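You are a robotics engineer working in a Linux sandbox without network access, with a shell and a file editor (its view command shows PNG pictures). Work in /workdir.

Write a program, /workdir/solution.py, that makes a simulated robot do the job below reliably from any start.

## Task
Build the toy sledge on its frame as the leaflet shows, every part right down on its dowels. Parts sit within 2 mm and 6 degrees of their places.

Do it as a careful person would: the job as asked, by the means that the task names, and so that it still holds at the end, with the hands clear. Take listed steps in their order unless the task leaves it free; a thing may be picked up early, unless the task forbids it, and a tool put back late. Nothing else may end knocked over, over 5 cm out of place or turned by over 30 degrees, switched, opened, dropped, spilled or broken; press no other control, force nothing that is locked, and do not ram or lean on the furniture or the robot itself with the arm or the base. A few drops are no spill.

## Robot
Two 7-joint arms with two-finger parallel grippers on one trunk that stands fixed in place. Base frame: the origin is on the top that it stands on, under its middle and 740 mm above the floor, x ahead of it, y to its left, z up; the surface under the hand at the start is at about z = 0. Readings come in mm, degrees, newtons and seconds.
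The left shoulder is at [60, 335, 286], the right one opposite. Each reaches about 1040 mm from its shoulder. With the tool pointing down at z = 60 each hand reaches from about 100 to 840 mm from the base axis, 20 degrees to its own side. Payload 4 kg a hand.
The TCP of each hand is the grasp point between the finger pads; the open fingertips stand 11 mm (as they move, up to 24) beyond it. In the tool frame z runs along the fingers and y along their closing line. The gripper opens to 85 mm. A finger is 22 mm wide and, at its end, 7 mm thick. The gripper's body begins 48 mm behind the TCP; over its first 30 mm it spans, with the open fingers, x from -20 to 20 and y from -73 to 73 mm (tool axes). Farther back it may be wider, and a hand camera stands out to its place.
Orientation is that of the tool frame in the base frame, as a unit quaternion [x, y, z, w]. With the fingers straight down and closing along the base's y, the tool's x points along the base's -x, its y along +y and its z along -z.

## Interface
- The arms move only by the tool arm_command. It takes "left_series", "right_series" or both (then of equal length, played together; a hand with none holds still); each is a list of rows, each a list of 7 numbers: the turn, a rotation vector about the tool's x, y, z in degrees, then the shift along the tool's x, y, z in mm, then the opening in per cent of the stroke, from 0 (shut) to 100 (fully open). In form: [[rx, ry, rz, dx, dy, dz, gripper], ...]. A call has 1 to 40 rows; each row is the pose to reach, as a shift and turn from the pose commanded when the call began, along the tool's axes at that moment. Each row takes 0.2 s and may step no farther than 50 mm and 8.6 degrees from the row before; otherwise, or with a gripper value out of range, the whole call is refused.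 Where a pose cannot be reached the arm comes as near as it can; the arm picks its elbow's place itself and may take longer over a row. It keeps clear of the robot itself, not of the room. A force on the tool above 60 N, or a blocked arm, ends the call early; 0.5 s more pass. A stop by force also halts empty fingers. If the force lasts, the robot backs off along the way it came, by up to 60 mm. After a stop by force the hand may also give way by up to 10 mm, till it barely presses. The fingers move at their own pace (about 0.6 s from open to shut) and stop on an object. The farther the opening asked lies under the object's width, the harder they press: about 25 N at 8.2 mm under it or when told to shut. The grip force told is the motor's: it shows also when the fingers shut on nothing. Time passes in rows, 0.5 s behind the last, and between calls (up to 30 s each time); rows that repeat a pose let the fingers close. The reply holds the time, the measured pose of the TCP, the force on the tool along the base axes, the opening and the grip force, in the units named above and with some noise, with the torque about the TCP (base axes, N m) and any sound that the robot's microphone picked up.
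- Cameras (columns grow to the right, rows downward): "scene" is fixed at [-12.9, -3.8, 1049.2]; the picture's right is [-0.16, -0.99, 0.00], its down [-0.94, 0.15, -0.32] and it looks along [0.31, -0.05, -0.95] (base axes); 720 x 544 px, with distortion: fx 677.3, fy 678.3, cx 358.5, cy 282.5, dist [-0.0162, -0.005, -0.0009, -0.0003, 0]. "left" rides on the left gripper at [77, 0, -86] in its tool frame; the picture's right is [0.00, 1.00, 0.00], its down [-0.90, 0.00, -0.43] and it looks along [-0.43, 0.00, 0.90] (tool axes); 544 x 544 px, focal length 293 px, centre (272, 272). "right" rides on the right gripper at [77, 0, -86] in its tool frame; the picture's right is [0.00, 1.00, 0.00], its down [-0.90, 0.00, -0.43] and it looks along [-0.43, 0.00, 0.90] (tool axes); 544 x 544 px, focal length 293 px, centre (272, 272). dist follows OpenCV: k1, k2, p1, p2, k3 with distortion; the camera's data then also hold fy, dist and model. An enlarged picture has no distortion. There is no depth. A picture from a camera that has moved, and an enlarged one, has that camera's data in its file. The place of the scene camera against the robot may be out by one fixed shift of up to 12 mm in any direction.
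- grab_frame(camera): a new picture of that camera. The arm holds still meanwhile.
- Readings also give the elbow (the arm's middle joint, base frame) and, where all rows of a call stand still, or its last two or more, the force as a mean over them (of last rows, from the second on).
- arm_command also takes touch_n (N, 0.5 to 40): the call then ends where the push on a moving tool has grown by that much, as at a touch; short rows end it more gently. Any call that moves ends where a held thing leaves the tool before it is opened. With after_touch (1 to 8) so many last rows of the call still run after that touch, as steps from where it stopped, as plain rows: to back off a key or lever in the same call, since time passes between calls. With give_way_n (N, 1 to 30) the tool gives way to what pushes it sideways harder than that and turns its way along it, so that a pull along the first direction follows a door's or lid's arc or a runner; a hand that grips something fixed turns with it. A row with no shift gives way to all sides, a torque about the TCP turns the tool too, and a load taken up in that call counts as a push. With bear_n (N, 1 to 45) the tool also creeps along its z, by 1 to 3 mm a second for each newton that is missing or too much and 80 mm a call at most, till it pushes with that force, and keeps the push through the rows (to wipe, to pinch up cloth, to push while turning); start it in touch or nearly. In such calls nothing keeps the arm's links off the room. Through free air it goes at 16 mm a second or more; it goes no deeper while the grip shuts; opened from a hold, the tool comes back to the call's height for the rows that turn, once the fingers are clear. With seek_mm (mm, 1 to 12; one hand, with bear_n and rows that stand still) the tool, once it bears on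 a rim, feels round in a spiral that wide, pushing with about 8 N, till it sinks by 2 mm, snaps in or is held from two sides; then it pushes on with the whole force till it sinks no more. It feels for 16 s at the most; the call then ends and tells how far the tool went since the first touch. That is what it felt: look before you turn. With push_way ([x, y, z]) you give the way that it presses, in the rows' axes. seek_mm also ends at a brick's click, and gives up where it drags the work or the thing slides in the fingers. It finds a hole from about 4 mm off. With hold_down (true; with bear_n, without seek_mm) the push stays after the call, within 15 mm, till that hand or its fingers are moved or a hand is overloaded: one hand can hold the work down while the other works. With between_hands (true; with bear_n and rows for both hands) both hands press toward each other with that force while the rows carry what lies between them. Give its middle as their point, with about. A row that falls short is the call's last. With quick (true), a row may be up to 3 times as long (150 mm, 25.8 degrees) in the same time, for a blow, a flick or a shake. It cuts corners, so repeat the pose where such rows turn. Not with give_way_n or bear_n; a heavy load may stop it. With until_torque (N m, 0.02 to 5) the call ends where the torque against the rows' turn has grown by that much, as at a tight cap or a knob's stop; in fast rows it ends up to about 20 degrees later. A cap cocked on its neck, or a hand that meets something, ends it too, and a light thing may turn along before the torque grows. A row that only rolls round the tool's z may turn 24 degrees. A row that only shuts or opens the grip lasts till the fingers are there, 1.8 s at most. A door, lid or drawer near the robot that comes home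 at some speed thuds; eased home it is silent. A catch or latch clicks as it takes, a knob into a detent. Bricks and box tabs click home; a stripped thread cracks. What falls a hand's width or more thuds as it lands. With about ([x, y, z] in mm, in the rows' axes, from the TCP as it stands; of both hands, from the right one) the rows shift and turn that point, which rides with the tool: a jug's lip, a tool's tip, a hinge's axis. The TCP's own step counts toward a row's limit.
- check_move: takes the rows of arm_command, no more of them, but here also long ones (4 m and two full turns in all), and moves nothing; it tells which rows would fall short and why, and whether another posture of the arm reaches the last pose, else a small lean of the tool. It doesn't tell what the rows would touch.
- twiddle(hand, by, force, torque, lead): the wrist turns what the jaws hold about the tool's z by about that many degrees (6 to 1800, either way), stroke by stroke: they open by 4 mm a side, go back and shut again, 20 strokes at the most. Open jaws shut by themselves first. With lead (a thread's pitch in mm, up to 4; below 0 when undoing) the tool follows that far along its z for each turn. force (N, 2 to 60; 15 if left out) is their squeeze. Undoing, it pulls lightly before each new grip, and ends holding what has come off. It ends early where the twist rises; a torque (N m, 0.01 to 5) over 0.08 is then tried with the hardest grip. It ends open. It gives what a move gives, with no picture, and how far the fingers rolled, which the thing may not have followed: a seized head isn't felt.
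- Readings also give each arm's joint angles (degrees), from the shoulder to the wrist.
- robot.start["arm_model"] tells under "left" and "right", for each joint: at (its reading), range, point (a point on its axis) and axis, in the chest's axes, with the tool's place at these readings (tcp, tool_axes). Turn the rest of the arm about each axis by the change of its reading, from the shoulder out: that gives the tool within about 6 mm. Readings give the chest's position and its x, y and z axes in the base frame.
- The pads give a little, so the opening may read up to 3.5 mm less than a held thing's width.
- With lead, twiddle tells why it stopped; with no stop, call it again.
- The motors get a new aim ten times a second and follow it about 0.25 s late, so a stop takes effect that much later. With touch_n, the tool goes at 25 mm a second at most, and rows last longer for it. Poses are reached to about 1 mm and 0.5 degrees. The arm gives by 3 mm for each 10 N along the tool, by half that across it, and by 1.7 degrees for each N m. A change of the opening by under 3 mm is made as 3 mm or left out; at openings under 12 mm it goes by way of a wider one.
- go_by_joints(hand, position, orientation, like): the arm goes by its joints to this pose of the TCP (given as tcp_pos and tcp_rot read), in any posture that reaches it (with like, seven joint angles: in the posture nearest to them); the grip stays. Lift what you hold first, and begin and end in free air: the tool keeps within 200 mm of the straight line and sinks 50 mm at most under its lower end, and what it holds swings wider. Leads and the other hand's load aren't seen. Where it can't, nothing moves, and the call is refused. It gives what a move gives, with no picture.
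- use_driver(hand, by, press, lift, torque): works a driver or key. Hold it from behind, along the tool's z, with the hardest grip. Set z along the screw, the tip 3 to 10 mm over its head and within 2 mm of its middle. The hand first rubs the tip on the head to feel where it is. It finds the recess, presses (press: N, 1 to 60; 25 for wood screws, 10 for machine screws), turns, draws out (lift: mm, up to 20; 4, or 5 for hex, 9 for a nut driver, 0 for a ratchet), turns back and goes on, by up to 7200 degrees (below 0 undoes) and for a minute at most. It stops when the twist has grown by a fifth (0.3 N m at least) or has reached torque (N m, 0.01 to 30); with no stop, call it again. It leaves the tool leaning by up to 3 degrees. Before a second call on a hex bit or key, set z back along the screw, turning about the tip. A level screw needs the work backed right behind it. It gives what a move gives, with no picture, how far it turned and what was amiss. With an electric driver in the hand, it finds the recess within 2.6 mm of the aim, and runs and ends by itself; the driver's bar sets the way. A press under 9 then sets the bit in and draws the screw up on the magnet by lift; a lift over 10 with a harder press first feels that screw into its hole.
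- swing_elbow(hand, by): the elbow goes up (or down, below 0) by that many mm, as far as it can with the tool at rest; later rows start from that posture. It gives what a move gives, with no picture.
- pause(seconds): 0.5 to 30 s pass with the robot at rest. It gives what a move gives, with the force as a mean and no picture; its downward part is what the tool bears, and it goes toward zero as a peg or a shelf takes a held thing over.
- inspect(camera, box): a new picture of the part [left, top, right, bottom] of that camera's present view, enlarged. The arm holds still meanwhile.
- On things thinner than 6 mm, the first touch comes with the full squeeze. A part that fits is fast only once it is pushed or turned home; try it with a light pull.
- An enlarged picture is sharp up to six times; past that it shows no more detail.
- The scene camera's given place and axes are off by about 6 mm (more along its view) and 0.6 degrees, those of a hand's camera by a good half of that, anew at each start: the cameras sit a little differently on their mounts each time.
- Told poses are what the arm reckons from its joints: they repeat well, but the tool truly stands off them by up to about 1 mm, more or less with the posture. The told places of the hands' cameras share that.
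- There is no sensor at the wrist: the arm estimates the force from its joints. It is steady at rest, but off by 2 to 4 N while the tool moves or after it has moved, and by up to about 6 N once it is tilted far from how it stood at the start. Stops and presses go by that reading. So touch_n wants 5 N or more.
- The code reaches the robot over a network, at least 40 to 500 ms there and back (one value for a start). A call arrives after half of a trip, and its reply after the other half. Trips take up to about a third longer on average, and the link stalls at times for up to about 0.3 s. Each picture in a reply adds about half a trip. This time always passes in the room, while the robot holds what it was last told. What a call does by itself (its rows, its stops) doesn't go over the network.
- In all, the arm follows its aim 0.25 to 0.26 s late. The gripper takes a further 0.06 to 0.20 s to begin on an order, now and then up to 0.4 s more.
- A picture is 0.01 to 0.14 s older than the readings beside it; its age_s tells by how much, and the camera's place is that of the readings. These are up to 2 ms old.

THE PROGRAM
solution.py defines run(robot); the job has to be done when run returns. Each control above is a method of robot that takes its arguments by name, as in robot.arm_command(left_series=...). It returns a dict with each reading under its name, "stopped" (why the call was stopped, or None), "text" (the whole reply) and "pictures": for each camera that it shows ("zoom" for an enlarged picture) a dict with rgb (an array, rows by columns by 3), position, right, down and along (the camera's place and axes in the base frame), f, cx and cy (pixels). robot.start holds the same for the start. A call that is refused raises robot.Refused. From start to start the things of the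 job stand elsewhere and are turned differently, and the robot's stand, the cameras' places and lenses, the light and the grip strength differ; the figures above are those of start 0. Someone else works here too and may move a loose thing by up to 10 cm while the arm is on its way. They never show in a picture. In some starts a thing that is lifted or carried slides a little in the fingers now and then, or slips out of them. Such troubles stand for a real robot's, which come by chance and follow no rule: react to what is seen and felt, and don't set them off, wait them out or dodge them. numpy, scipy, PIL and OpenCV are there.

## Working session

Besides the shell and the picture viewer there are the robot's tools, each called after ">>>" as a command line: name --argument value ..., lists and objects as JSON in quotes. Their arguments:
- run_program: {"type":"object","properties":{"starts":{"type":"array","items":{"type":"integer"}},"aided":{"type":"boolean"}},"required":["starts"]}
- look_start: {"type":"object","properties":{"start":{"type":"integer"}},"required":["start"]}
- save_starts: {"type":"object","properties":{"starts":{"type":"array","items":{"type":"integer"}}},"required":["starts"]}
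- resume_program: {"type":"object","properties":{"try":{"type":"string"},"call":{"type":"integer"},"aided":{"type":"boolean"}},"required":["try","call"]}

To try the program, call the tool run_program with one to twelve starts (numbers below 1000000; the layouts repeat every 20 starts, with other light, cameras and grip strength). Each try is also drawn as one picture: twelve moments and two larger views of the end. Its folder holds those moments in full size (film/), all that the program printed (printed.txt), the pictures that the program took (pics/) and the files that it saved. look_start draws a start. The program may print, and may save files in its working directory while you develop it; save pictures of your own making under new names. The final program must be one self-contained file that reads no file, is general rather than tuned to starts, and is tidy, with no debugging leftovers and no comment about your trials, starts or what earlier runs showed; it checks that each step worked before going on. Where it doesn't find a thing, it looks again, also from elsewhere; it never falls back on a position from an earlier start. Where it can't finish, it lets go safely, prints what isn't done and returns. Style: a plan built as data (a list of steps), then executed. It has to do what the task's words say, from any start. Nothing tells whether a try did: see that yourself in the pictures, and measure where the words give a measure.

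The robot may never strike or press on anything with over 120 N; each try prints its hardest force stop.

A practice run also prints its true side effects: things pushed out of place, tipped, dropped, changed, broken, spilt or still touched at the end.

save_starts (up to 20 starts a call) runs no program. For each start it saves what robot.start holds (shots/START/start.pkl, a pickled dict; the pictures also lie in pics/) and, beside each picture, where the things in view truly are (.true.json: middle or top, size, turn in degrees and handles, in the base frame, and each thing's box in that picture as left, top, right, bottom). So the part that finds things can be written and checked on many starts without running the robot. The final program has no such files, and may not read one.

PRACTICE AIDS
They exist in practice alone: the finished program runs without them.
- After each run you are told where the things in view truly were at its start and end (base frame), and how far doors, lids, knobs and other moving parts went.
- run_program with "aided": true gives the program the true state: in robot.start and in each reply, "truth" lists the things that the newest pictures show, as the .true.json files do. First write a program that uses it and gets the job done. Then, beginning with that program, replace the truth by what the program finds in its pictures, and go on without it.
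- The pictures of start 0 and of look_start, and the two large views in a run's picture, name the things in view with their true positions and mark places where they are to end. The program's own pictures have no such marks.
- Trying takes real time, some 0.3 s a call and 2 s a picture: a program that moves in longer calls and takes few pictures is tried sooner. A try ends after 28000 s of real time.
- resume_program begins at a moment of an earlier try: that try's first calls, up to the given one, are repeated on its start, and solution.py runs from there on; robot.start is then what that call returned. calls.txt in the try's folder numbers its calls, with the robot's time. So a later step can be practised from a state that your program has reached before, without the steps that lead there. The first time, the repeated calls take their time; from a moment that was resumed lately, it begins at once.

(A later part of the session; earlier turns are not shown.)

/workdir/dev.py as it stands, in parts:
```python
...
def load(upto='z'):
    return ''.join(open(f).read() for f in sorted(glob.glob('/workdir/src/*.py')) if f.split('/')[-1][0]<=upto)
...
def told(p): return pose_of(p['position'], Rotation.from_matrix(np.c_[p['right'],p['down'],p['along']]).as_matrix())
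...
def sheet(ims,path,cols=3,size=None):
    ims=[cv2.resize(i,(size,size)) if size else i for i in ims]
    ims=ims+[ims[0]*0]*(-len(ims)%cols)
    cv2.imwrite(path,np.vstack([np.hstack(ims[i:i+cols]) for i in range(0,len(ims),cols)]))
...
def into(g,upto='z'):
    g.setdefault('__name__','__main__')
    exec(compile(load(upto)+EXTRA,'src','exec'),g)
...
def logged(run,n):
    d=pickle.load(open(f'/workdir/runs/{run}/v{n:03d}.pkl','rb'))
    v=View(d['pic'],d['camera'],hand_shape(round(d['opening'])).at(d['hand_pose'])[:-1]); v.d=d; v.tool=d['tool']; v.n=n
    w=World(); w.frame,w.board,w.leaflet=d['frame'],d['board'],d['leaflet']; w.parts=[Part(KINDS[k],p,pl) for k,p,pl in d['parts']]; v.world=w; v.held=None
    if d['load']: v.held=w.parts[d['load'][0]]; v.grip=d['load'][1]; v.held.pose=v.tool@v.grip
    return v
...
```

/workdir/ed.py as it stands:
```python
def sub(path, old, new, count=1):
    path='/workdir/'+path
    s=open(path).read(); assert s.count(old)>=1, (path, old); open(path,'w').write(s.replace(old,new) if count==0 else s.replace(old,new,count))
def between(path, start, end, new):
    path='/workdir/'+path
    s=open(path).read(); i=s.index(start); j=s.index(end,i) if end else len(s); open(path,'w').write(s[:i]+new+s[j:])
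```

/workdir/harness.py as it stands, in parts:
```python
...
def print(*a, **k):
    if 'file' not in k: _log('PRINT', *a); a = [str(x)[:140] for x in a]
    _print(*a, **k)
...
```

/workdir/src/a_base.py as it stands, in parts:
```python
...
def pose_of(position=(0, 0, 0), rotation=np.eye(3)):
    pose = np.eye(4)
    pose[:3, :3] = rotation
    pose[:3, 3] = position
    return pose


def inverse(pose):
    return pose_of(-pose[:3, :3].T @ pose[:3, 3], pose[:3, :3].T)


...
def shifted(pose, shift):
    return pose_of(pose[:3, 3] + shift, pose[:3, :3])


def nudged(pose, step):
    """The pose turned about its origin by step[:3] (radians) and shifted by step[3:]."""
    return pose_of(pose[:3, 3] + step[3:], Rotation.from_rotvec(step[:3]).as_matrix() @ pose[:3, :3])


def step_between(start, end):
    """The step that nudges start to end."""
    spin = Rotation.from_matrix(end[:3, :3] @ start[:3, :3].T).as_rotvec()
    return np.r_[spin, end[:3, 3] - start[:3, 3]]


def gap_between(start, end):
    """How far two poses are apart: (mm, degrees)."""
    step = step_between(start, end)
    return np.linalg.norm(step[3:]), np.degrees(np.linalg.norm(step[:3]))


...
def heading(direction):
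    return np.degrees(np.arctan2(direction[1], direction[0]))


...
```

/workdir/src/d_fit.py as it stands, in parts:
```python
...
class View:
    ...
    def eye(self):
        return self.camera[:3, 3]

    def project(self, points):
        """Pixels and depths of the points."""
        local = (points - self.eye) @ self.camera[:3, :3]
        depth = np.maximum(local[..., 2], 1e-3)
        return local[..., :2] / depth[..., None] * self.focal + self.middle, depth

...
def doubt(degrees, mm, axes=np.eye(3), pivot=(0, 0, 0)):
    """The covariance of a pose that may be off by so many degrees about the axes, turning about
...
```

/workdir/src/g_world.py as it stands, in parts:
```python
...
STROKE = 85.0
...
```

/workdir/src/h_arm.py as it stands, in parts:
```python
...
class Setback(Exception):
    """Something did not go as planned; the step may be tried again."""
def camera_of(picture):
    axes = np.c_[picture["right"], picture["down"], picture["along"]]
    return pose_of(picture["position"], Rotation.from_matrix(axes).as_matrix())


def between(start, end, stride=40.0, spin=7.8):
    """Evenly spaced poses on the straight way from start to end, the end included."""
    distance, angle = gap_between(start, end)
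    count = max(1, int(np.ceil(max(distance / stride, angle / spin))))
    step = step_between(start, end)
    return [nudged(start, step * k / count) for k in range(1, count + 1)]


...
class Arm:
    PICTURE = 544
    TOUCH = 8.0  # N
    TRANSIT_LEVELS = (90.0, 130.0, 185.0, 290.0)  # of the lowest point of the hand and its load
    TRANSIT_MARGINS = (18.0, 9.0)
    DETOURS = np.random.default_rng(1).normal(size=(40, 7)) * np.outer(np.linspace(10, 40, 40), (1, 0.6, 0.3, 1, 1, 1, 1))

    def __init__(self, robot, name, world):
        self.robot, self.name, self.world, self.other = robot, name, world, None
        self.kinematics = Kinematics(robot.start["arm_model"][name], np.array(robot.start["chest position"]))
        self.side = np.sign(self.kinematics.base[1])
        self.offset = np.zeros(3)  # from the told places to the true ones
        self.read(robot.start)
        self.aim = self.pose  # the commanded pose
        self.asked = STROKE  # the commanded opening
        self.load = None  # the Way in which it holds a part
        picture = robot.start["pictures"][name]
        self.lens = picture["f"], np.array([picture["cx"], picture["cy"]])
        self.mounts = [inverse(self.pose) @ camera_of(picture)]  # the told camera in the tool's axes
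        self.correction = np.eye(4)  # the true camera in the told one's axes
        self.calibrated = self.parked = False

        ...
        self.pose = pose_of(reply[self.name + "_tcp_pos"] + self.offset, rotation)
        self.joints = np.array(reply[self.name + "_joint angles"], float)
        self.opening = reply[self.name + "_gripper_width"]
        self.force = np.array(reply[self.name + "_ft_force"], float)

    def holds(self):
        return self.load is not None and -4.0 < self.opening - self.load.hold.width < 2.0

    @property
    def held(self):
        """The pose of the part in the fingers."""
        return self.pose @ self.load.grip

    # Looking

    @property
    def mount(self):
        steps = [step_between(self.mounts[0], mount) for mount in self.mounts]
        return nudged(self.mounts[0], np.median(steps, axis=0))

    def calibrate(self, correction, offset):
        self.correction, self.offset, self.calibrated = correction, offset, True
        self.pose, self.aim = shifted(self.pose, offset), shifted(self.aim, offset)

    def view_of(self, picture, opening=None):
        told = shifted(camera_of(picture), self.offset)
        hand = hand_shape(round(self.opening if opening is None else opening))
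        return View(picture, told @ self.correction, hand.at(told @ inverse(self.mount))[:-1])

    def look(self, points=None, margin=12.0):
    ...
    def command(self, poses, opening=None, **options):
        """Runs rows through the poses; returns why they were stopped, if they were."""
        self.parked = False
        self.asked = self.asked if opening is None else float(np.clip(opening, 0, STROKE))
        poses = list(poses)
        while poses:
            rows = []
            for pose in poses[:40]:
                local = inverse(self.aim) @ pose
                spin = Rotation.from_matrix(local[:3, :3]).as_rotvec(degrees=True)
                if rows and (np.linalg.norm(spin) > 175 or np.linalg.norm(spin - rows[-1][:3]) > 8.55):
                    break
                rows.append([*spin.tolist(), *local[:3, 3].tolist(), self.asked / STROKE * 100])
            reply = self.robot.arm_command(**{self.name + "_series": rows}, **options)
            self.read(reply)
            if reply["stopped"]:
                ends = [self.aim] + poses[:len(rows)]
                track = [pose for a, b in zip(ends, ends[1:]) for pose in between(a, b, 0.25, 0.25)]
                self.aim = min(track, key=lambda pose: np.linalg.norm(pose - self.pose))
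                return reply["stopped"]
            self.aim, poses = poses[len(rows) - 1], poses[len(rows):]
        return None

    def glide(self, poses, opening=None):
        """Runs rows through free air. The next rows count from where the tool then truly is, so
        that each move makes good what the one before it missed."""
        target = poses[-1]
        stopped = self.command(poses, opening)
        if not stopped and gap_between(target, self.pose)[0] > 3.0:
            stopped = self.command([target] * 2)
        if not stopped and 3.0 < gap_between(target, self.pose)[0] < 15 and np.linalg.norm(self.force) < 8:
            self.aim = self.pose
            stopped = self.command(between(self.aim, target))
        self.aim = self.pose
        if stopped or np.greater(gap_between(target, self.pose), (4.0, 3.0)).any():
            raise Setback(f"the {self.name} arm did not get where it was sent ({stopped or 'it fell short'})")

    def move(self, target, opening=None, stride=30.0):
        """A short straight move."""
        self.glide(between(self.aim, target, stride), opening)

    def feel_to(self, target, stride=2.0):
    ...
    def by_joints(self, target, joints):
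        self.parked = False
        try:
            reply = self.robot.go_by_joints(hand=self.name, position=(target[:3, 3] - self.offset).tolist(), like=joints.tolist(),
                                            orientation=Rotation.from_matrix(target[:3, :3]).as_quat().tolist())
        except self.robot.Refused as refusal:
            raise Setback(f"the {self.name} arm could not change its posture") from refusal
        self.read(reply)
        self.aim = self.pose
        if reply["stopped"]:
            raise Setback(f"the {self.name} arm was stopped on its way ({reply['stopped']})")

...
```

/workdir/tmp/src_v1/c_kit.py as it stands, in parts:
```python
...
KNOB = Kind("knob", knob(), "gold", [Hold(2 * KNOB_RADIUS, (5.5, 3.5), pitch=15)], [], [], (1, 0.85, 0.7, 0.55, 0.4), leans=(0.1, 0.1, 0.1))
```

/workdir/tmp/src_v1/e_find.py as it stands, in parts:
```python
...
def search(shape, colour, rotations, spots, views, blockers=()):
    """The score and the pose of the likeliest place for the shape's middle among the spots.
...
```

```bash
cd /workdir; cat > lg.sh <<'E'
#!/bin/sh
# lg.sh run from to
awk '/ arm [lr] | go_ [lr] /{if(p)print p; p=$0; next} / miss /{sub(/^.* miss/," miss"); p=p $0; next} {if(p)print p; p=""; print} END{if(p)print p}' runs/$1/dev.txt | sed 's/  */ /g; s/\[ /[/g; s/stopped in row \([0-9]*\) ([a-z]* hand): /STOP\1 /g; s/the force on the tool changed by as much.*\( miss\)/touch\1/; s/array//; s/{.touch_n.: \([0-9]*\).0}/T\1/; s/ M \[[^]]*\]//; s/ seen=[0-9]*//; s/ arm / /' | awk -v a=$2 -v b=$3 '$1>=a && $1<=b' | cut -c1-${4:-170}
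E
./lg.sh 011_start4 285 340
```

```text
 289.0 c92 l 26 [369.9 14.1 148.1] F [-0.3 0.3 0.4] w 20.0 39.6 
 290.9 c93 l 5 [379.7 -19.2 124.4] F [-0.1 -0.4 0.3] w 20.0 40.3 miss [0.16 0.09 0.09 1.08 0.49 -1.04]
 290.9 c93 LINE_UP red slat
 290.9 c94 look 27 l f=505
 290.9 c94 measure r85 [27] q=0.92 merit=256 [-0.2 0.05 0.25 0.06 -0.25 -0.29]
 290.9 c94 measure r85 [27] q=0.92 merit=257 [-0.21 0.12 0.25 0.06 -0.27 -0.32]
 290.9 c94 measure r95 [27] q=0.95 merit=651 [0.1 -0.08 0.03 0.55 0.49 -0.42]
 290.9 c94 sight: tool - seat [-0.19 0.2 0.23 -0.03 -2.9 37.19]
 295.1 c95 l 2 [378.5 -19.5 113.4] F [-0.1 -0.1 0. ] w 20.0 39.8 miss [0.11 -0.19 0.29 -0.57 -0.4 0.1 ]
 295.1 c96 look 28 l f=504
 295.1 c96 measure r85 [28] q=0.93 merit=254 [0.01 0.03 -0.01 0.01 -0.02 -0.08]
 295.1 c96 measure r85 [28] q=0.93 merit=254 [0.01 0.07 -0.01 0. -0.02 -0.09]
 295.1 c96 measure r95 [28] q=0.96 merit=570 [0.05 -0.07 0.02 0.1 -0.3 -0.2 ]
 295.1 c96 sight: tool - seat [0.12 -0.03 0.15 -0.31 -2.91 26.27]
 295.1 c96 LOWER red slat
 299.4 c97 l 1 [379.4 -19.4 111.6] F [-1.7 0. 1. ] w 20.0 39.5 miss [-0.08 0.19 -0.11 0.28 0.01 0.45]
 300.5 c98 l 1 [379.8 -19.2 108.7] F [-0.7 0.6 -1. ] w 20.0 40.2 miss [-0.08 0.19 -0.11 0.68 0.21 -0.45]
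 301.6 c99 l 1 [378.6 -19.9 108.8] F [-1.6 -0.6 -0.3] w 20.0 40.1 miss [0.24 -0.16 -0.23 -0.52 -0.49 -0.35]
 302.7 c100 l 1 [378.6 -18.3 109.6] F [-0.7 0.4 0.8] w 20.0 39.5 miss [-0.17 -0.49 0.31 -0.52 1.11 0.45]
 303.8 c101 l 1 [379.4 -21. 109.7] F [-0.9 0.1 -1.1] w 20.0 39.6 miss [-0.09 0.68 -0.09 0.28 -1.59 0.55]
 305.6 c102 l 13 T8 [379.8 -20.4 107.6] F [-2.5 1.9 0. ] w 20.0 40.0 STOP4 touch miss [-0.09 0.68 -0.09 0.68 -0.99 22.45]
 307.2 c103 l 12 T8 [379.9 -20.5 107.6] F [-1.6 0.8 0. ] w 20.0 40.3 STOP4 touch miss [-0. 0.11 -0.1 0.78 -1.09 22.45]
 307.2 c103 lower -> False
 308.6 c104 l 2 [379.7 -20.2 113.4] F [0.9 0.5 0.8] w 20.0 39.9 miss [0.16 -0.43 -0.03 0.33 0.65 0.25]
 308.6 c104 LINE_UP red slat
 308.6 c105 look 29 l f=504
 308.6 c105 measure r85 [29] q=0.95 merit=249 [0.11 0.01 -0.03 0.01 -0. 0. ]
 308.6 c105 measure r85 [29] q=0.95 merit=249 [0.11 0.02 -0.03 0.01 0. 0. ]
 308.6 c105 measure r95 [29] q=0.97 merit=565 [0.05 -0.05 0.04 0.05 0.22 0.08]
 308.6 c105 sight: tool - seat [0.12 0.25 -0.2 0.75 -3.58 26.52]
 312.6 c106 l 1 [379.1 -19.4 113.2] F [-0.4 0.3 0.2] w 20.0 40.0 miss [-0.27 -0.09 0.35 -0.01 -0.2 0.02]
 312.6 c107 look 30 l f=505
 312.6 c107 measure r85 [30] q=0.95 merit=242 [0.01 0.01 -0.01 0.03 -0.14 -0.02]
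 312.6 c107 measure r85 [30] q=0.95 merit=242 [0. 0.03 -0.01 0.03 -0.15 -0.02]
 312.6 c107 measure r95 [30] q=0.96 merit=559 [0.01 -0.01 0. 0.07 -0.13 -0.23]
 312.6 c107 sight: tool - seat [-0.27 -0.03 0.29 0.07 -2.73 26.39]
 312.6 c107 LOWER red slat
 316.6 c108 l 1 [379. -19.6 111.2] F [-1.2 0.9 -0.9] w 20.0 39.7 miss [0.46 -0.22 -0.21 -0.14 -0.42 0.24]
 317.7 c109 l 1 [378.5 -18.3 109.1] F [-0.1 -0.1 -1.3] w 20.0 40.6 miss [-0.27 0.03 -0.17 -0.64 0.88 0.14]
 318.8 c110 l 1 [379.8 -19.9 108.2] F [-2.1 0.7 -1.5] w 20.0 39.9 miss [0.13 0.17 0.31 0.66 -0.72 -0.76]
 319.9 c111 l 1 [378.9 -18.6 109.3] F [-1.5 -0.6 0.8] w 20.0 39.5 miss [-0.19 -0.05 -0.15 -0.24 0.58 0.34]
 321.0 c112 l 1 [379. -18.8 109.3] F [-1.6 -0.6 0.9] w 20.0 39.6 miss [-0.19 -0.05 -0.15 -0.14 0.38 0.34]
 322.9 c113 l 13 T8 [379.7 -20. 107.5] F [-0.5 0.8 0.7] w 20.0 39.8 STOP5 touch miss [-0.03 0.11 -0.17 0.56 -0.82 22.54]
 324.5 c114 l 12 T8 [379.1 -19.1 107.4] F [-2.4 -0.4 1.9] w 20.0 39.5 STOP3 touch miss [0.05 0.19 -0.19 -0.04 0.08 22.44]
 324.5 c114 lower -> False
 325.9 c115 l 2 [379.4 -19.1 113.3] F [-1.1 0.6 -0.2] w 20.0 40.1 miss [0.31 0.16 -0.03 0.39 -0.27 0.34]
 325.9 c115 LINE_UP red slat
 325.9 c116 look 31 l f=505
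 325.9 c116 measure r85 [31] q=0.96 merit=246 [0.05 -0.01 -0.04 0.03 -0.07 0.07]
 325.9 c116 measure r85 [31] q=0.96 merit=245 [0.06 -0. -0.04 0.03 -0.07 0.07]
 325.9 c116 measure r95 [31] q=0.96 merit=557 [0. -0.02 0.02 0.01 -0.04 0.01]
 325.9 c116 sight: tool - seat [0.11 0.2 -0.25 0.19 -2.12 26.38]
 325.9 c116 LOWER red slat
 329.8 c117 l 1 [379.2 -18.8 111. ] F [-0.8 0.6 -0.9] w 20.0 40.1 miss [0.02 0.18 0.25 -0.81 -0.16 0.12]
 330.9 c118 l 1 [380.4 -18.8 108.5] F [-0.6 -0.2 -0.4] w 20.0 40.1 miss [-0.31 -0.05 -0.3 0.39 -0.16 -0.38]
 332.0 c119 l 1 [380.1 -18.6 109.2] F [0. 0. 0.3] w 20.0 40.2 miss [0.43 -0.23 0.22 0.09 0.04 0.32]
 333.1 c120 l 1 [379.5 -18.3 108.4] F [-0.2 0. -0.5] w 20.0 39.8 miss [-0.23 -0.07 0.2 -0.51 0.34 -0.48]
 334.2 c121 l 1 [380.6 -18.8 108.8] F [-0.8 0.6 0. ] w 20.0 40.4 miss [0.1 0.2 -0.25 0.59 -0.16 -0.08]
 336.0 c122 l 12 T8 [380.1 -19.4 107.6] F [-1.4 0.7 1.5] w 20.0 39.9 STOP4 touch miss [0.1 0.2 -0.25 0.09 -0.76 22.72]
 337.6 c123 l 12 T8 [380.1 -19.4 107.5] F [-0.9 -0.3 1.6] w 20.0 39.6 STOP4 touch miss [0.1 0.2 -0.25 0.09 -0.76 22.62]
 337.6 c123 lower -> False
 339.0 c124 l 2 [380.3 -18.6 113.5] F [-1.4 1. 0. ] w 20.0 40.0 miss [0.09 -0.07 -0. -0.26 0.19 0.62]
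 339.0 c124 LINE_UP red slat
 339.0 c125 look 32 l f=505
 339.0 c125 measure r85 [32] q=0.96 merit=243 [-0.06 0.02 -0.02 0. -0.04 -0.01]
 339.0 c125 measure r85 [32] q=0.96 merit=243 [-0.06 0.05 -0.02 0. -0.04 -0.01]
 339.0 c125 measure r95 [32] q=0.96 merit=547 [0. -0.01 -0.01 -0.06 -0.01 -0.12]
 339.0 c125 sight: tool - seat [0.07 0.22 -0.27 1.15 -1.89 26.57]
 339.0 c125 LOWER red slat
```

```bash
cd /workdir; cat > t20.py <<'E'
import dev,sys,re; dev.into(globals())
run=sys.argv[1]; last={}
for l in open(f'runs/{run}/dev.txt'):
    m=re.search(r'(arm|go_) ([lr]) \d+ .*?\[([-\d. ]+)\] F',l)
    if m: last[m[2]]=np.array(m[3].split(),float)
    m=re.search(r'look (\d+) ([lr])',l)
    if m and int(m[1]) in range(int(sys.argv[2]),int(sys.argv[3]),int(sys.argv[4])):
        d=pickle.load(open(f'runs/{run}/v{int(m[1]):03d}.pkl','rb')); T=d['tool']; e=T[:3,3]-d['offset']-last[m[2]]
        print(m[1],m[2],'diff',e,'tool axes',e@T[:3,:3],'yaw %.0f'%heading(-T[:3,0]),'off',d['offset'],'w',d['opening'], d['mount'][:3,3])
E
python3 t20.py 011_start4 1 60 3
```

```text
1 l diff [0.03 0.08 0.11] tool axes [-0.03  0.08 -0.11] yaw 0 off [0. 0. 0.] w 85.1 [ 76.84  -1.3  -87.02]
4 l diff [ 0.18 -0.8  -0.4 ] tool axes [-0.89  0.18 -0.05] yaw -90 off [0. 0. 0.] w 85.1 [ 76.83  -0.14 -86.84]
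7 r diff [-0.01  1.53  0.86] tool axes [-0.16 -1.52 -0.86] yaw -180 off [0. 0. 0.] w 85.1 [ 76.97   0.42 -85.5 ]
10 l diff [-0.07 -1.15 -0.06] tool axes [-0.06  1.15  0.06] yaw 180 off [ 0.    0.   -0.29] w 85.1 [ 76.81   0.07 -86.8 ]
13 l diff [ 0.04 -1.04  0.15] tool axes [ 1.04 -0.01 -0.15] yaw 92 off [ 0.    0.   -0.29] w 37.5 [ 76.83  -0.14 -86.84]
16 l diff [-0.34 -0.83  0.32] tool axes [ 0.83  0.34 -0.32] yaw 90 off [ 0.    0.   -0.29] w 20.0 [ 77.28  -0.07 -86.86]
19 l diff [-0.17 -0.83 -0.2 ] tool axes [0.81 0.24 0.21] yaw 95 off [ 0.    0.   -0.29] w 38.0 [ 77.7   -0.14 -86.89]
22 l diff [ 0.03 -0.35  0.28] tool axes [ 0.35 -0.03 -0.28] yaw 90 off [ 0.    0.   -0.29] w 20.0 [ 77.91  -0.05 -86.9 ]
25 l diff [ 0.65 -0.03  0.13] tool axes [-0.13 -0.65 -0.11] yaw 78 off [ 0.    0.   -0.29] w 38.0 [ 77.9   -0.14 -86.9 ]
28 l diff [ 0.31 -2.83  0.02] tool axes [-2.73  0.31  0.72] yaw -90 off [ 0.    0.   -0.29] w 20.0 [ 77.9   -0.12 -86.9 ]
31 l diff [-0.1  -2.16 -0.04] tool axes [-2.07 -0.09  0.6 ] yaw -90 off [ 0.    0.   -0.29] w 20.0 [ 77.7    0.   -86.89]
34 l diff [-1.12 -1.23  0.7 ] tool axes [-1.27  1.23 -0.38] yaw -180 off [ 0.    0.   -0.29] w 20.0 [ 77.52   0.03 -86.87]
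37 l diff [-0.37 -0.75 -0.24] tool axes [0.75 0.37 0.24] yaw 90 off [ 0.    0.   -0.29] w 20.0 [ 77.38   0.09 -86.86]
40 l diff [ 0.48 -0.48  0.62] tool axes [-0.26 -0.65 -0.59] yaw 60 off [ 0.    0.   -0.29] w 26.9 [ 77.52   0.06 -86.85]
43 r diff [-0.44  0.78 -0.16] tool axes [-0.78 -0.46 -0.05] yaw 150 off [ 1.17 -3.01  0.16] w 14.0 [ 76.88   0.25 -85.58]
46 r diff [ 0.17  0.18 -1.01] tool axes [ 0.59 -0.23  0.82] yaw 120 off [ 1.17 -3.01  0.16] w 26.9 [ 76.8   -0.21 -85.6 ]
49 r diff [-0.14  0.31  0.26] tool axes [-0.24 -0.12 -0.34] yaw 135 off [ 1.17 -3.01  0.16] w 14.0 [ 76.6   -0.18 -85.65]
52 r diff [ 0.06 -0.01 -0.35] tool axes [ 0.26 -0.04  0.24] yaw 120 off [ 1.17 -3.01  0.16] w 26.9 [ 76.49  -0.21 -85.64]
55 r diff [-0.08  0.5   0.27] tool axes [-0.33 -0.29 -0.36] yaw 135 off [ 1.17 -3.01  0.16] w 14.5 [ 76.37  -0.18 -85.65]
58 r diff [-0.18 -0.2  -1.12] tool axes [0.78 0.25 0.8 ] yaw 120 off [ 1.17 -3.01  0.16] w 26.9 [ 76.35  -0.2  -85.65]
```

```bash
cd /workdir; cat > t20.py <<'E'
import dev,sys,re; dev.into(globals())
for run in sys.argv[1:]:
  last={}; rows={'l':[],'r':[]}
  for l in open(f'runs/{run}/dev.txt'):
    m=re.search(r'(arm|go_) ([lr]) \d+ .*?\[([-\d. ]+)\] F',l)
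    if m: last[m[2]]=np.array(m[3].split(),float)
    m=re.search(r'look (\d+) ([lr])',l)
    if m and m[2] in last:
        d=pickle.load(open(f'runs/{run}/v{int(m[1]):03d}.pkl','rb')); told=d['camera']@inverse(d['correction'])
        rows[m[2]].append((d['tool'][:3,:3],told[:3,3]-d['offset']-last[m[2]],last[m[2]]))
  for h,r in rows.items():
    A=np.vstack([np.c_[np.eye(3),R] for R,_,_ in r]); b=np.concatenate([x for _,x,_ in r])
    x=np.linalg.lstsq(A,b,rcond=None)[0]; res=(b-A@x).reshape(-1,3)
    P=np.array([p for _,_,p in r]); B=np.c_[(P-P.mean(0))/100,np.ones(len(P))]; k=np.linalg.lstsq(B,res,rcond=None)[0]
    print(run,h,len(r),'c',x[:3],'m',x[3:],'rms',res.std(0),'max',np.abs(res).max(0),'after linear',(res-B@k).std(0))
E
python3 t20.py 011_start4 011_start5 011_start0 011_start9; sed -n 1,6p runs/011_start4/calls.txt | cut -c1-200; ls runs/011_start4/pics | head -5; grep -n "inspect\|grab_frame" exp.py | head
```

```text
011_start4 l 43 c [-0.02 -1.29  0.32] m [ 76.7   -0.01 -86.48] rms [0.26 0.2  0.25] max [0.81 0.65 0.56] after linear [0.26 0.2  0.23]
011_start4 r 55 c [-0.04  0.72 -0.61] m [ 76.93   0.12 -86.14] rms [0.24 0.29 0.29] max [0.64 0.84 0.83] after linear [0.23 0.28 0.28]
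011_start5 l 24 c [ 0.96 -0.93  0.48] m [ 76.81  -0.01 -86.48] rms [0.21 0.28 0.23] max [0.62 0.86 0.45] after linear [0.21 0.26 0.23]
011_start5 r 66 c [-0.58  0.61 -0.62] m [ 76.83   0.03 -86.17] rms [0.25 0.25 0.24] max [0.82 0.97 0.85] after linear [0.25 0.24 0.24]
011_start0 l 23 c [-0.67  1.49  0.37] m [ 76.84   0.06 -86.59] rms [0.27 0.29 0.28] max [0.88 1.   0.96] after linear [0.26 0.29 0.25]
011_start0 r 48 c [ 0.42 -0.77 -0.6 ] m [ 76.92   0.12 -85.95] rms [0.22 0.23 0.19] max [0.55 0.6  0.5 ] after linear [0.21 0.2  0.19]
011_start9 l 25 c [-0.64  1.44  0.37] m [ 76.87   0.02 -86.65] rms [0.26 0.23 0.23] max [0.85 0.56 0.55] after linear [0.25 0.23 0.22]
011_start9 r 60 c [ 0.39 -0.76 -0.71] m [ 76.85   0.02 -86.12] rms [0.21 0.26 0.3 ] max [0.57 0.65 1.28] after linear [0.2  0.24 0.29]
1 21.3 s arm_command
2 26.8 s arm_command
3 28.3 s arm_command
4 31.4 s arm_command
5 31.8 s inspect
6 36.6 s arm_command
000_left.json
000_left.png
000_right.json
000_right.png
000_scene.json
26:                keep(a,a.view_of(robot.inspect(camera=a.name,box=[122,100,422,400])['pictures']['zoom']),tag+'z')
```

```bash
cd /workdir; ./lg.sh 011_start0 258 300 150 | grep -v measure | head -40; echo ...; ./lg.sh 011_start0 500 518 150
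```

```text
 259.5 c93 l 8 T8 [278. 231.4 39.2] F [2.7 1.8 1. ] w 37.9 0.0 miss [0.03 -0.19 -0.05 -0.13 0.09 0.73]
 260.7 c94 l 1 [278.2 231.5 39. ] F [1.7 0.9 0.9] w 19.9 24.5 miss [0.03 -0.19 -0.05 0.07 0.19 0.53]
 261.8 c95 l 2 [277.7 231.5 51.4] F [2.1 -0.3 -0.7] w 19.9 24.7 miss [0.03 -0.21 0.11 -0.43 0.19 0.93]
 268.2 c96 l 26 [372. -1.8 155.7] F [0.7 -0.1 -0.4] w 19.9 24.9 
 269.5 c97 l 3 [378.2 -14.9 124.5] F [2.6 -1.5 1.1] w 19.9 24.9 miss [-0.02 0.29 -0.07 0.01 0.33 -0.65]
 269.5 c97 LINE_UP red slat
 269.5 c98 look 29 l f=476
 269.5 c98 sight: tool - seat [0.13 0.04 -0.04 -0.79 4.11 38.73]
 273.3 c99 l 2 [377.3 -17.4 111.9] F [2.9 -1.1 2.2] w 0.0 19.3 STOP2 the held thing left the tool; the commanded pose is now the miss [-0.08 -0.49 -0.
 273.3 c99 RECOVER
 275.2 c100 l 6 T8 [377.4 -17.3 142.1] F [3.9 -2.4 0.2] w 0.0 19.6 miss [0. 0. 0. 0.1 0.1 0.2]
 282.2 c101 l 24 [352.4 -33.5 178.1] F [3. -1.3 0.3] w 0.0 19.7 
 284.9 c102 l 10 [359.8 -34.8 201.1] F [1.7 0.1 -0.1] w 0.0 19.7 miss [0.18 0.06 0.06 0.78 0.09 -0.24]
 284.9 c103 look 30 l f=522
 284.9 c103 likeliest red slat [30] 0.56 (([340. , -22. , 13.5]), 0)
 284.9 c103 APPROACH red slat
 284.9 c103 way red slat [340. -22. 13.5] right final cost 5.4 88/0 > 89/0 open 38 27 grip [0. 0. 25.51]
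 293.5 c104 l 22 [360. 439.8 270.1] F [1.8 -0.7 0.8] w 0.0 19.6 miss [-0.11 0. -0.11 0. -0.3 -0.24]
 297.8 c105 r 14 [285.4 -22.9 132.8] F [-0.5 -2.1 0.2] w 38.4 0.1 miss [-0.16 0. 0.02 -0.85 0.33 -0.51]
 297.8 c106 look 31 r f=560
 299.2 c107 r 2 [342.6 -25.8 88.2] F [-0.9 -0.7 0.7] w 38.4 0.0 miss [0.08 0.24 0.02 1.37 -1.15 -0.11]
 299.2 c108 look 32 r f=468
 299.2 c108 likeliest red slat [31, 32] 0.55 (([339.6, -22.4, 13.5]), 0)
 299.2 c108 way red slat [339.1 -22. 13.8] right final cost 4.7 89/0 > 89/0 open 38 27 grip [0. 0. 25.51]
 299.2 c108 TAKE red slat
...
 504.8 c207 r 1 [230.1 -413.8 78.8] F [2. -1.9 -2.2] w 32.9 0.0 miss [0.02 -0.08 0. 0.26 -0.27 -0.54]
 506.8 c208 r 7 T8 [212.8 -409. 49.6] F [1.9 -0.1 -0.7] w 32.9 0.0 miss [0.13 -0.09 -0.02 -0.13 0. 0.57]
 507.9 c209 r 1 [213. -409.1 49.8] F [2.1 -0.2 -0.6] w 14.4 24.6 miss [0. -0.19 0. 0.07 -0.1 0.77]
 508.9 c210 r 2 [213.2 -409.1 61.4] F [1.5 -1. -1. ] w 14.4 25.0 miss [0. -0.19 0. 0.27 -0.1 0.37]
 512.3 c211 r 14 [392.4 -92.8 168.4] F [1.5 -3. 0.3] w 0.0 20.4 STOP13 the held thing left the tool; the commanded pose is now th heard: thud miss [-0
 512.3 c211 PRINT fit the front right post: the right did not get where it was sent (STOP13 the held thing left the tool; the commanded pose is now th
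 512.3 c211 RECOVER
 514.3 c212 r 6 T8 [392.6 -92.8 198.8] F [1.3 -2. -1.3] w 0.0 20.1 miss [0. 0. 0. 0.2 0. 0.4]
 517.1 c213 r 6 [395.8 -106. 202.4] F [1.2 -1.4 -0.5] w 0.0 20.4 miss [0.19 0.05 0.04 0.03 0.7 0.29]
 517.1 c214 look 57 r f=513
 517.1 c214 likeliest post [57] 0.36 (([420. , -148. , 16.3]), 91)
 517.1 c214 APPROACH post
 517.1 c214 approach SETBACK no hand can take it as it lies
 517.1 c214 PRINT fit the front right post: no hand can take it as it lies
 517.1 c214 RECOVER
 517.1 c214 APPROACH post
 517.1 c214 approach SETBACK no hand can take it as it lies
 517.1 c214 PRINT fit the front right post: no hand can take it as it lies
 517.1 c214 RECOVER
 517.1 c214 MAP_TABLE
```

```bash
cd /workdir; grep -c . runs/011_start0/dev.txt; grep "look " runs/011_start0/dev.txt | awk '$1>505 && $1<530'; cat > t21.py <<'E'
import dev,sys; dev.into(globals())
run=sys.argv[1]; ims=[]
for n in map(int,sys.argv[3:]):
    v=logged(run,n); ims.append(np.ascontiguousarray(v.rgb[:,:,::-1]))
sheet(ims,'tmp/v.png',min(3,len(ims)),size=int(sys.argv[2]))
E
python3 t21.py 011_start0 640 56 58
```

```text
728
 517.1 c214   look 57 r f=513
```

```bash
cd /workdir; python3 t21.py 011_start0 700 57 30
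```

```text
(no output)
```

View /workdir/tmp/v.png

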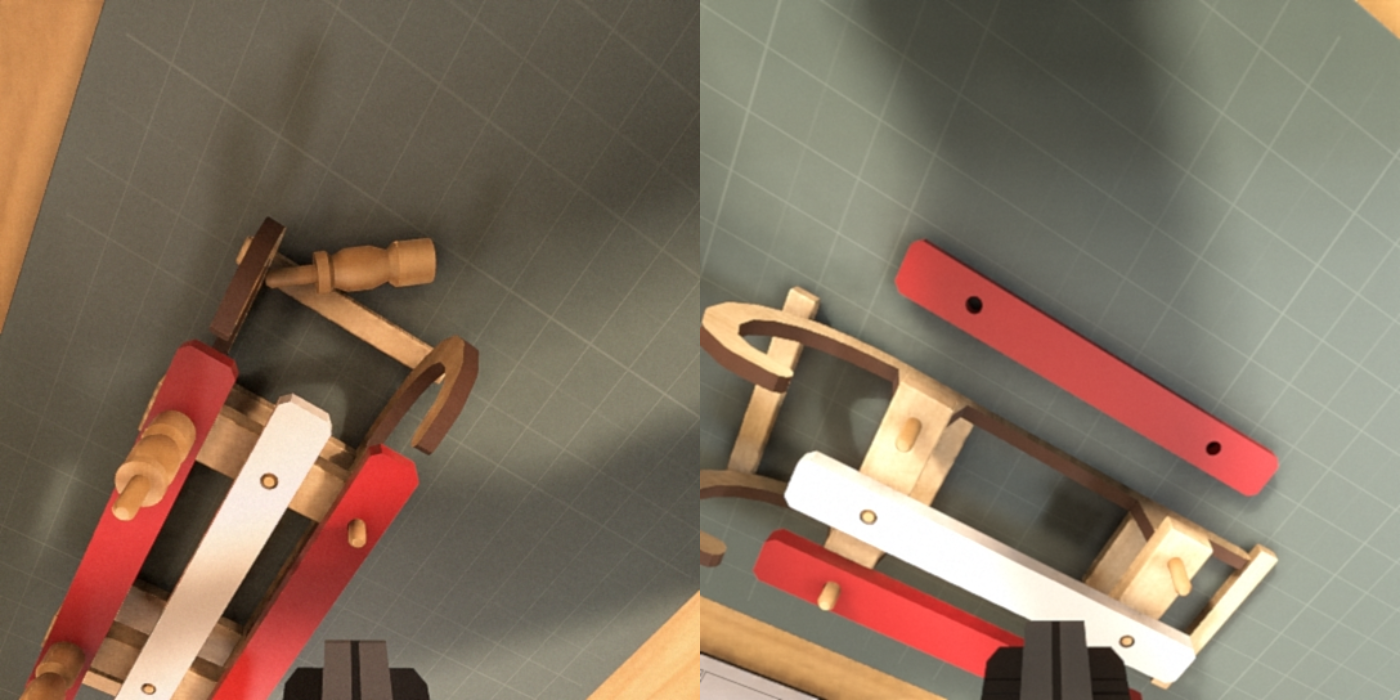

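```bash
cd /workdir; python3 - <<'E'
from ed import *
A='src/h_arm.py'
between(A,"        self.offset = np.zeros(3)","    def holds(self):",'''        self.offset = np.zeros(3)  # from the camera's told places to the true ones
        self.bias = np.zeros(3)  # from the tool's told places to those that go with the camera's
        self.mount = None  # the told camera in the tool's axes
        self.correction = np.eye(4)  # the true camera in the told one's axes
        self.pairs = []  # told poses of the tool and the camera
        self.read(robot.start)
        self.aim = self.pose  # the commanded pose, as far as it is known
        self.aim_doubt = self.UNSETTLED
        self.asked = STROKE  # the commanded opening
        self.load = None  # the Way in which it holds a part
        self.calibrated = self.parked = False
        picture = robot.start["pictures"][name]
        self.lens = picture["f"], np.array([picture["cx"], picture["cy"]])
        self.note_camera(picture)

    def read(self, reply):
        self.told = pose_of(reply[self.name + "_tcp_pos"], Rotation.from_quat(reply[self.name + "_tcp_rot"]).as_matrix())
        self.pose = shifted(self.told, self.bias + self.offset)
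        self.joints = np.array(reply[self.name + "_joint angles"], float)
        self.opening = reply[self.name + "_gripper_width"]
        self.force = np.array(reply[self.name + "_ft_force"], float)

''')
between(A,"    @property\n    def mount(self):","    def calibrate(",'''    def note_camera(self, picture):
        """Learns from a picture's data how the camera's told pose goes with the tool's."""
        self.pairs.append((self.told, camera_of(picture)))
        rows = np.vstack([np.c_[np.eye(3), tool[:3, :3]] for tool, _ in self.pairs] + [0.25 * np.eye(3, 6)])
        gaps = np.concatenate([camera[:3, 3] - tool[:3, 3] for tool, camera in self.pairs] + [np.zeros(3)])
        bias, position = np.split(np.linalg.lstsq(rows, gaps, rcond=None)[0], 2)
        rotation = Rotation.from_matrix([tool[:3, :3].T @ camera[:3, :3] for tool, camera in self.pairs]).mean()
        self.aim, self.bias, self.mount = shifted(self.aim, bias - self.bias), bias, pose_of(position, rotation.as_matrix())
        self.pose = shifted(camera_of(picture), self.offset) @ inverse(self.mount)

''')
sub(A,"""        told = shifted(camera_of(picture), self.offset)
        self.mounts.append(inverse(self.pose) @ told)
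        self.pose = told @ inverse(self.mount)
        return""","""        self.note_camera(picture)
        return""")
sub(A,"    TOUCH = 8.0  # N\n","""    TOUCH = 8.0  # N
    WAVER, UNSETTLED = doubt(0.22, 0.5), doubt(0.3, 1.0)  # of the tool about its aim; of the aim after a stop
""")
sub(A,"""            self.read(reply)
            if reply["stopped"]:
                ends = [self.aim] + poses[:len(rows)]
                track = [pose for a, b in zip(ends, ends[1:]) for pose in between(a, b, 0.25, 0.25)]
                self.aim = min(track, key=lambda pose: np.linalg.norm(pose - self.pose))
                return reply["stopped"]
            self.aim, poses = poses[len(rows) - 1], poses[len(rows):]
        return None
""","""            self.read(reply)
            if reply["stopped"]:
                self.take_aim_from_pose()
                return reply["stopped"]
            lever = np.eye(6)
            lever[3:, :3] = np.cross(np.eye(3), poses[len(rows) - 1][:3, 3] - self.aim[:3, 3]).T
            self.aim_doubt = lever @ self.aim_doubt @ lever.T + 0.02 * self.WAVER
            self.aim, poses = poses[len(rows) - 1], poses[len(rows):]
        return None

    def take_aim_from_pose(self):
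        self.aim, self.aim_doubt = self.pose, self.UNSETTLED
""")
between(A,"    def glide(self","    def move(self",'''    def glide(self, poses, opening=None):
        """Runs rows through free air. Where the tool then is tells what pose was truly commanded,
        which a Kalman filter keeps track of."""
        target = poses[-1]
        stopped = self.command(poses, opening)
        if not stopped and gap_between(target, self.pose)[0] > 3.0:
            stopped = self.command([target] * 2)
        if not stopped and 3.0 < gap_between(target, self.pose)[0] < 15 and np.linalg.norm(self.force) < 8:
            self.take_aim_from_pose()
            stopped = self.command(between(self.aim, target))
        if stopped or np.greater(gap_between(target, self.pose), (4.0, 3.0)).any():
            self.take_aim_from_pose()
            raise Setback(f"the {self.name} arm did not get where it was sent ({stopped or 'it fell short'})")
        gain = self.aim_doubt @ np.linalg.inv(self.aim_doubt + self.WAVER)
        self.aim = nudged(self.aim, gain @ step_between(self.aim, self.pose))
        self.aim_doubt = self.aim_doubt - gain @ self.aim_doubt

''')
sub(A,"position=(target[:3, 3] - self.offset).tolist()","position=(target[:3, 3] - self.bias - self.offset).tolist()")
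sub(A,"""        self.read(reply)
        self.aim = self.pose
        if reply""","""        self.read(reply)
        self.take_aim_from_pose()
        if reply""")
E
grep -h "stopped in" runs/011_start*/dev.txt | grep -v PRINT | sed 's/.*stopped in row [0-9]* ([a-z]* hand): //' | cut -c1-300 | sort | uniq -c | sort -rn | head -5; grep -n "look\|PRINT\|way glitter\|way knob\|likeliest knob" runs/011_start9/dev.txt | tail -32 | sed 's/  */ /g' | cut -c1-150
```

```text
     24 the force on the tool changed by as much as was asked; the c 
     19 the force on the tool changed by as much as was asked; the  
      4 the force on the tool changed by as much as was asked; the 
      1 the held thing left the tool; the commanded pose is now the measured one)
      1 the held thing left the tool; the commanded pose is now the  
688: 632.5 c243 look 67 r f=502
695: 637.0 c245 look 68 r f=500
714: 648.3 c252 look 69 r f=500
727: 658.1 c256 look 70 r f=442
736: 670.3 c259 look 71 l f=865
739: 671.9 c261 look 72 l f=720
757: 687.0 c267 look 73 l f=650
764: 692.0 c269 look 74 l f=652
783: 703.4 c276 look 75 l f=639
796: 712.9 c280 look 76 l f=460
800: 712.9 c280 way knob [ 566. -406. 9.7] right final cost 0.8 -149/14 > -89/15 open 40.0 34.0 grip [ 0. 0. 18.71]
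805: 729.5 c283 look 77 r f=1658
808: 731.0 c285 look 78 r f=1384
809: 731.0 c285 likeliest knob [77, 78] 0.72 (array([ 565.6, -405.2, 9.7]), 0)
813: 731.0 c285 way knob [ 566. -405.5 10.7] right final cost 0.5 -165/14 > -89/15 open 40.0 34.0 grip [ 0. 0. 18.71]
826: 745.7 c291 look 79 r f=575
833: 750.5 c293 look 80 r f=547
851: 761.2 c299 look 81 r f=555
858: 765.8 c301 look 82 r f=543
876: 776.6 c307 look 83 r f=540
896: 788.1 c314 look 84 r f=541
914: 798.7 c320 look 85 r f=540
931: 808.7 c325 PRINT fit the left knob: it does not go onto its dowels
936: 810.6 c326 PRINT fit the left knob: there is no room to set it down
941: 815.6 c327 PRINT fit the left knob: there is no room to set it down
944: 815.6 c327 PRINT fit the left knob: there is no room to set it down
947: 815.6 c327 PRINT fit the left knob: there is no room to set it down
950: 815.6 c327 PRINT fit the left knob: there is no room to set it down
953: 815.6 c327 PRINT fit the left knob: there is no room to set it down
956: 815.6 c327 PRINT fit the left knob: there is no room to set it down
970: 850.5 c332 PRINT Not done: fit the left knob; fit the right knob; take the hands clear
971: 850.5 c332 PRINT sim 850 s, real 1676 s, 85 pictures
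```

```bash
cd /workdir; python3 - <<'E'
from ed import *
A='src/h_arm.py'
sub(A,"""            if reply["stopped"]:
                self.take_aim_from_pose()
                return""","""            if reply["stopped"]:
                ends = [self.aim] + poses[:len(rows)]
                self.take_aim_from_pose()
                if options:
                    track = [pose for a, b in zip(ends, ends[1:]) for pose in between(a, b, 0.25, 0.25)]
                    self.aim = min(track, key=lambda pose: np.linalg.norm(pose - self.pose))
                return""")
E
cat > t22.py <<'E'
import dev,sys; dev.into(globals())
ims=[]
for a in sys.argv[1:]:
    run,n=a.split(':'); v=logged(run,int(n))
    k=v.held or min([p for p in v.world.parts if p.kind is KNOB],key=lambda p:np.linalg.norm(p.middle-v.tool[:3,3]))
    c,d=v.project(k.middle); h=18*v.focal/d
    M=np.array([[150/h,0,150-c[0]*150/h],[0,150/h,150-c[1]*150/h]])
    ims.append(cv2.warpAffine(np.ascontiguousarray(v.rgb[:,:,::-1]),M,(300,300),flags=cv2.INTER_CUBIC)); print(a,'%.1f px/mm'%(v.focal/d),end='; ')
sheet(ims,'tmp/v.png',4)
E
grep -h "likeliest knob" runs/011_start[459]/dev.txt | sed 's/  */ /g' | cut -c1-90
```

```text
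 95.5 c27 likeliest knob [9, 10] 0.59 (array([ 472. , -394. , 18.7]), 0)
 95.5 c27 likeliest knob [9, 10] 0.56 (array([ 516. , -262. , 18.7]), 0)
 913.9 c378 likeliest knob [87, 88] 0.72 (array([ 516.8, -262.4, 18.7]), 0)
 970.1 c400 likeliest knob [93, 94] 0.73 (array([ 474. , -393.2, 18.7]), 0)
 99.5 c29 likeliest knob [9, 10] 0.63 (array([ 516. , -290. , 18.7]), 0)
 99.5 c29 likeliest knob [9, 10] 0.58 (array([ 396. , -318. , 18.7]), 0)
 767.9 c307 likeliest knob [79, 80] 0.75 (array([ 515.6, -290.4, 18.7]), 0)
 820.1 c330 likeliest knob [85, 86] 0.75 (array([ 395.6, -318.4, 18.7]), 0)
 90.2 c30 likeliest knob [9, 10] 0.57 (array([ 566. , -406. , 9.7]), 0)
 90.2 c30 likeliest knob [9, 10] 0.51 (array([ 518. , -300. , 18.7]), 0)
 731.0 c285 likeliest knob [77, 78] 0.72 (array([ 565.6, -405.2, 9.7]), 0)
```

```bash
cd /workdir; python3 t22.py 011_start9:77 011_start9:78 011_start9:79 011_start9:80 011_start4:87 011_start4:88 011_start5:85 011_start5:86 011_start5:87 011_start5:90 011_start9:10 011_start9:9
```

```text
011_start9:77 7.9 px/mm; 011_start9:78 8.2 px/mm; 011_start9:79 4.7 px/mm; 011_start9:80 4.4 px/mm; 011_start4:87 7.8 px/mm; 011_start4:88 8.2 px/mm; 011_start5:85 7.7 px/mm; 011_start5:86 8.2 px/mm; 011_start5:87 4.7 px/mm; 011_start5:90 2.4 px/mm; Traceback (most recent call last):
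  File "/workdir/t22.py", line 5, in <module>
    k=v.held or min([p for p in v.world.parts if p.kind is KNOB],key=lambda p:np.linalg.norm(p.middle-v.tool[:3,3]))
                ~~~^^^^^^^^^^^^^^^^^^^^^^^^^^^^^^^^^^^^^^^^^^^^^^^^^^^^^^^^^^^^^^^^^^^^^^^^^^^^^^^^^^^^^^^^^^^^^^^^^
ValueError: min() iterable argument is empty
```

View /workdir/tmp/v.png

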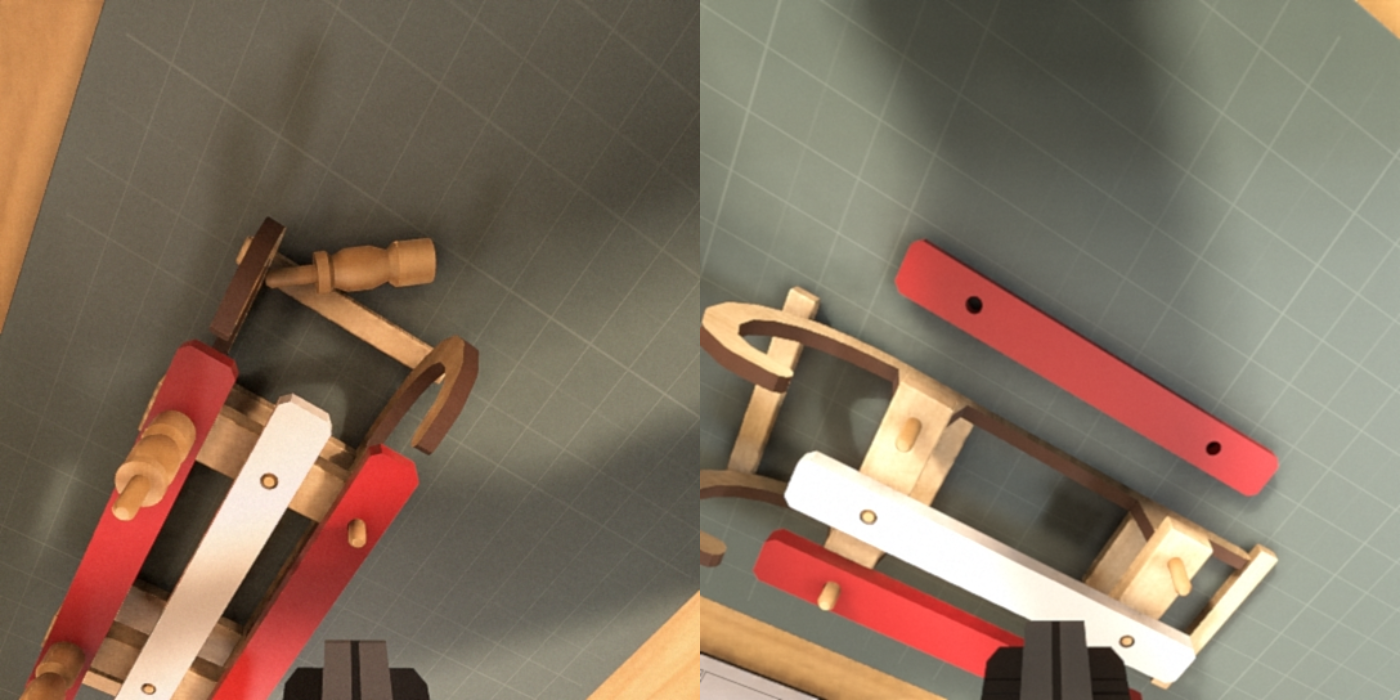

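```bash
cd /workdir; python3 t22.py 011_start9:77 011_start9:78 011_start9:79 011_start9:80 011_start4:87 011_start4:88 011_start5:85 011_start5:86 011_start5:87 011_start5:90 011_start4:93 011_start4:94
```

```text
011_start9:77 7.9 px/mm; 011_start9:78 8.2 px/mm; 011_start9:79 4.7 px/mm; 011_start9:80 4.4 px/mm; 011_start4:87 7.8 px/mm; 011_start4:88 8.2 px/mm; 011_start5:85 7.7 px/mm; 011_start5:86 8.2 px/mm; 011_start5:87 4.7 px/mm; 011_start5:90 2.4 px/mm; 011_start4:93 7.8 px/mm; 011_start4:94 8.2 px/mm; 
```

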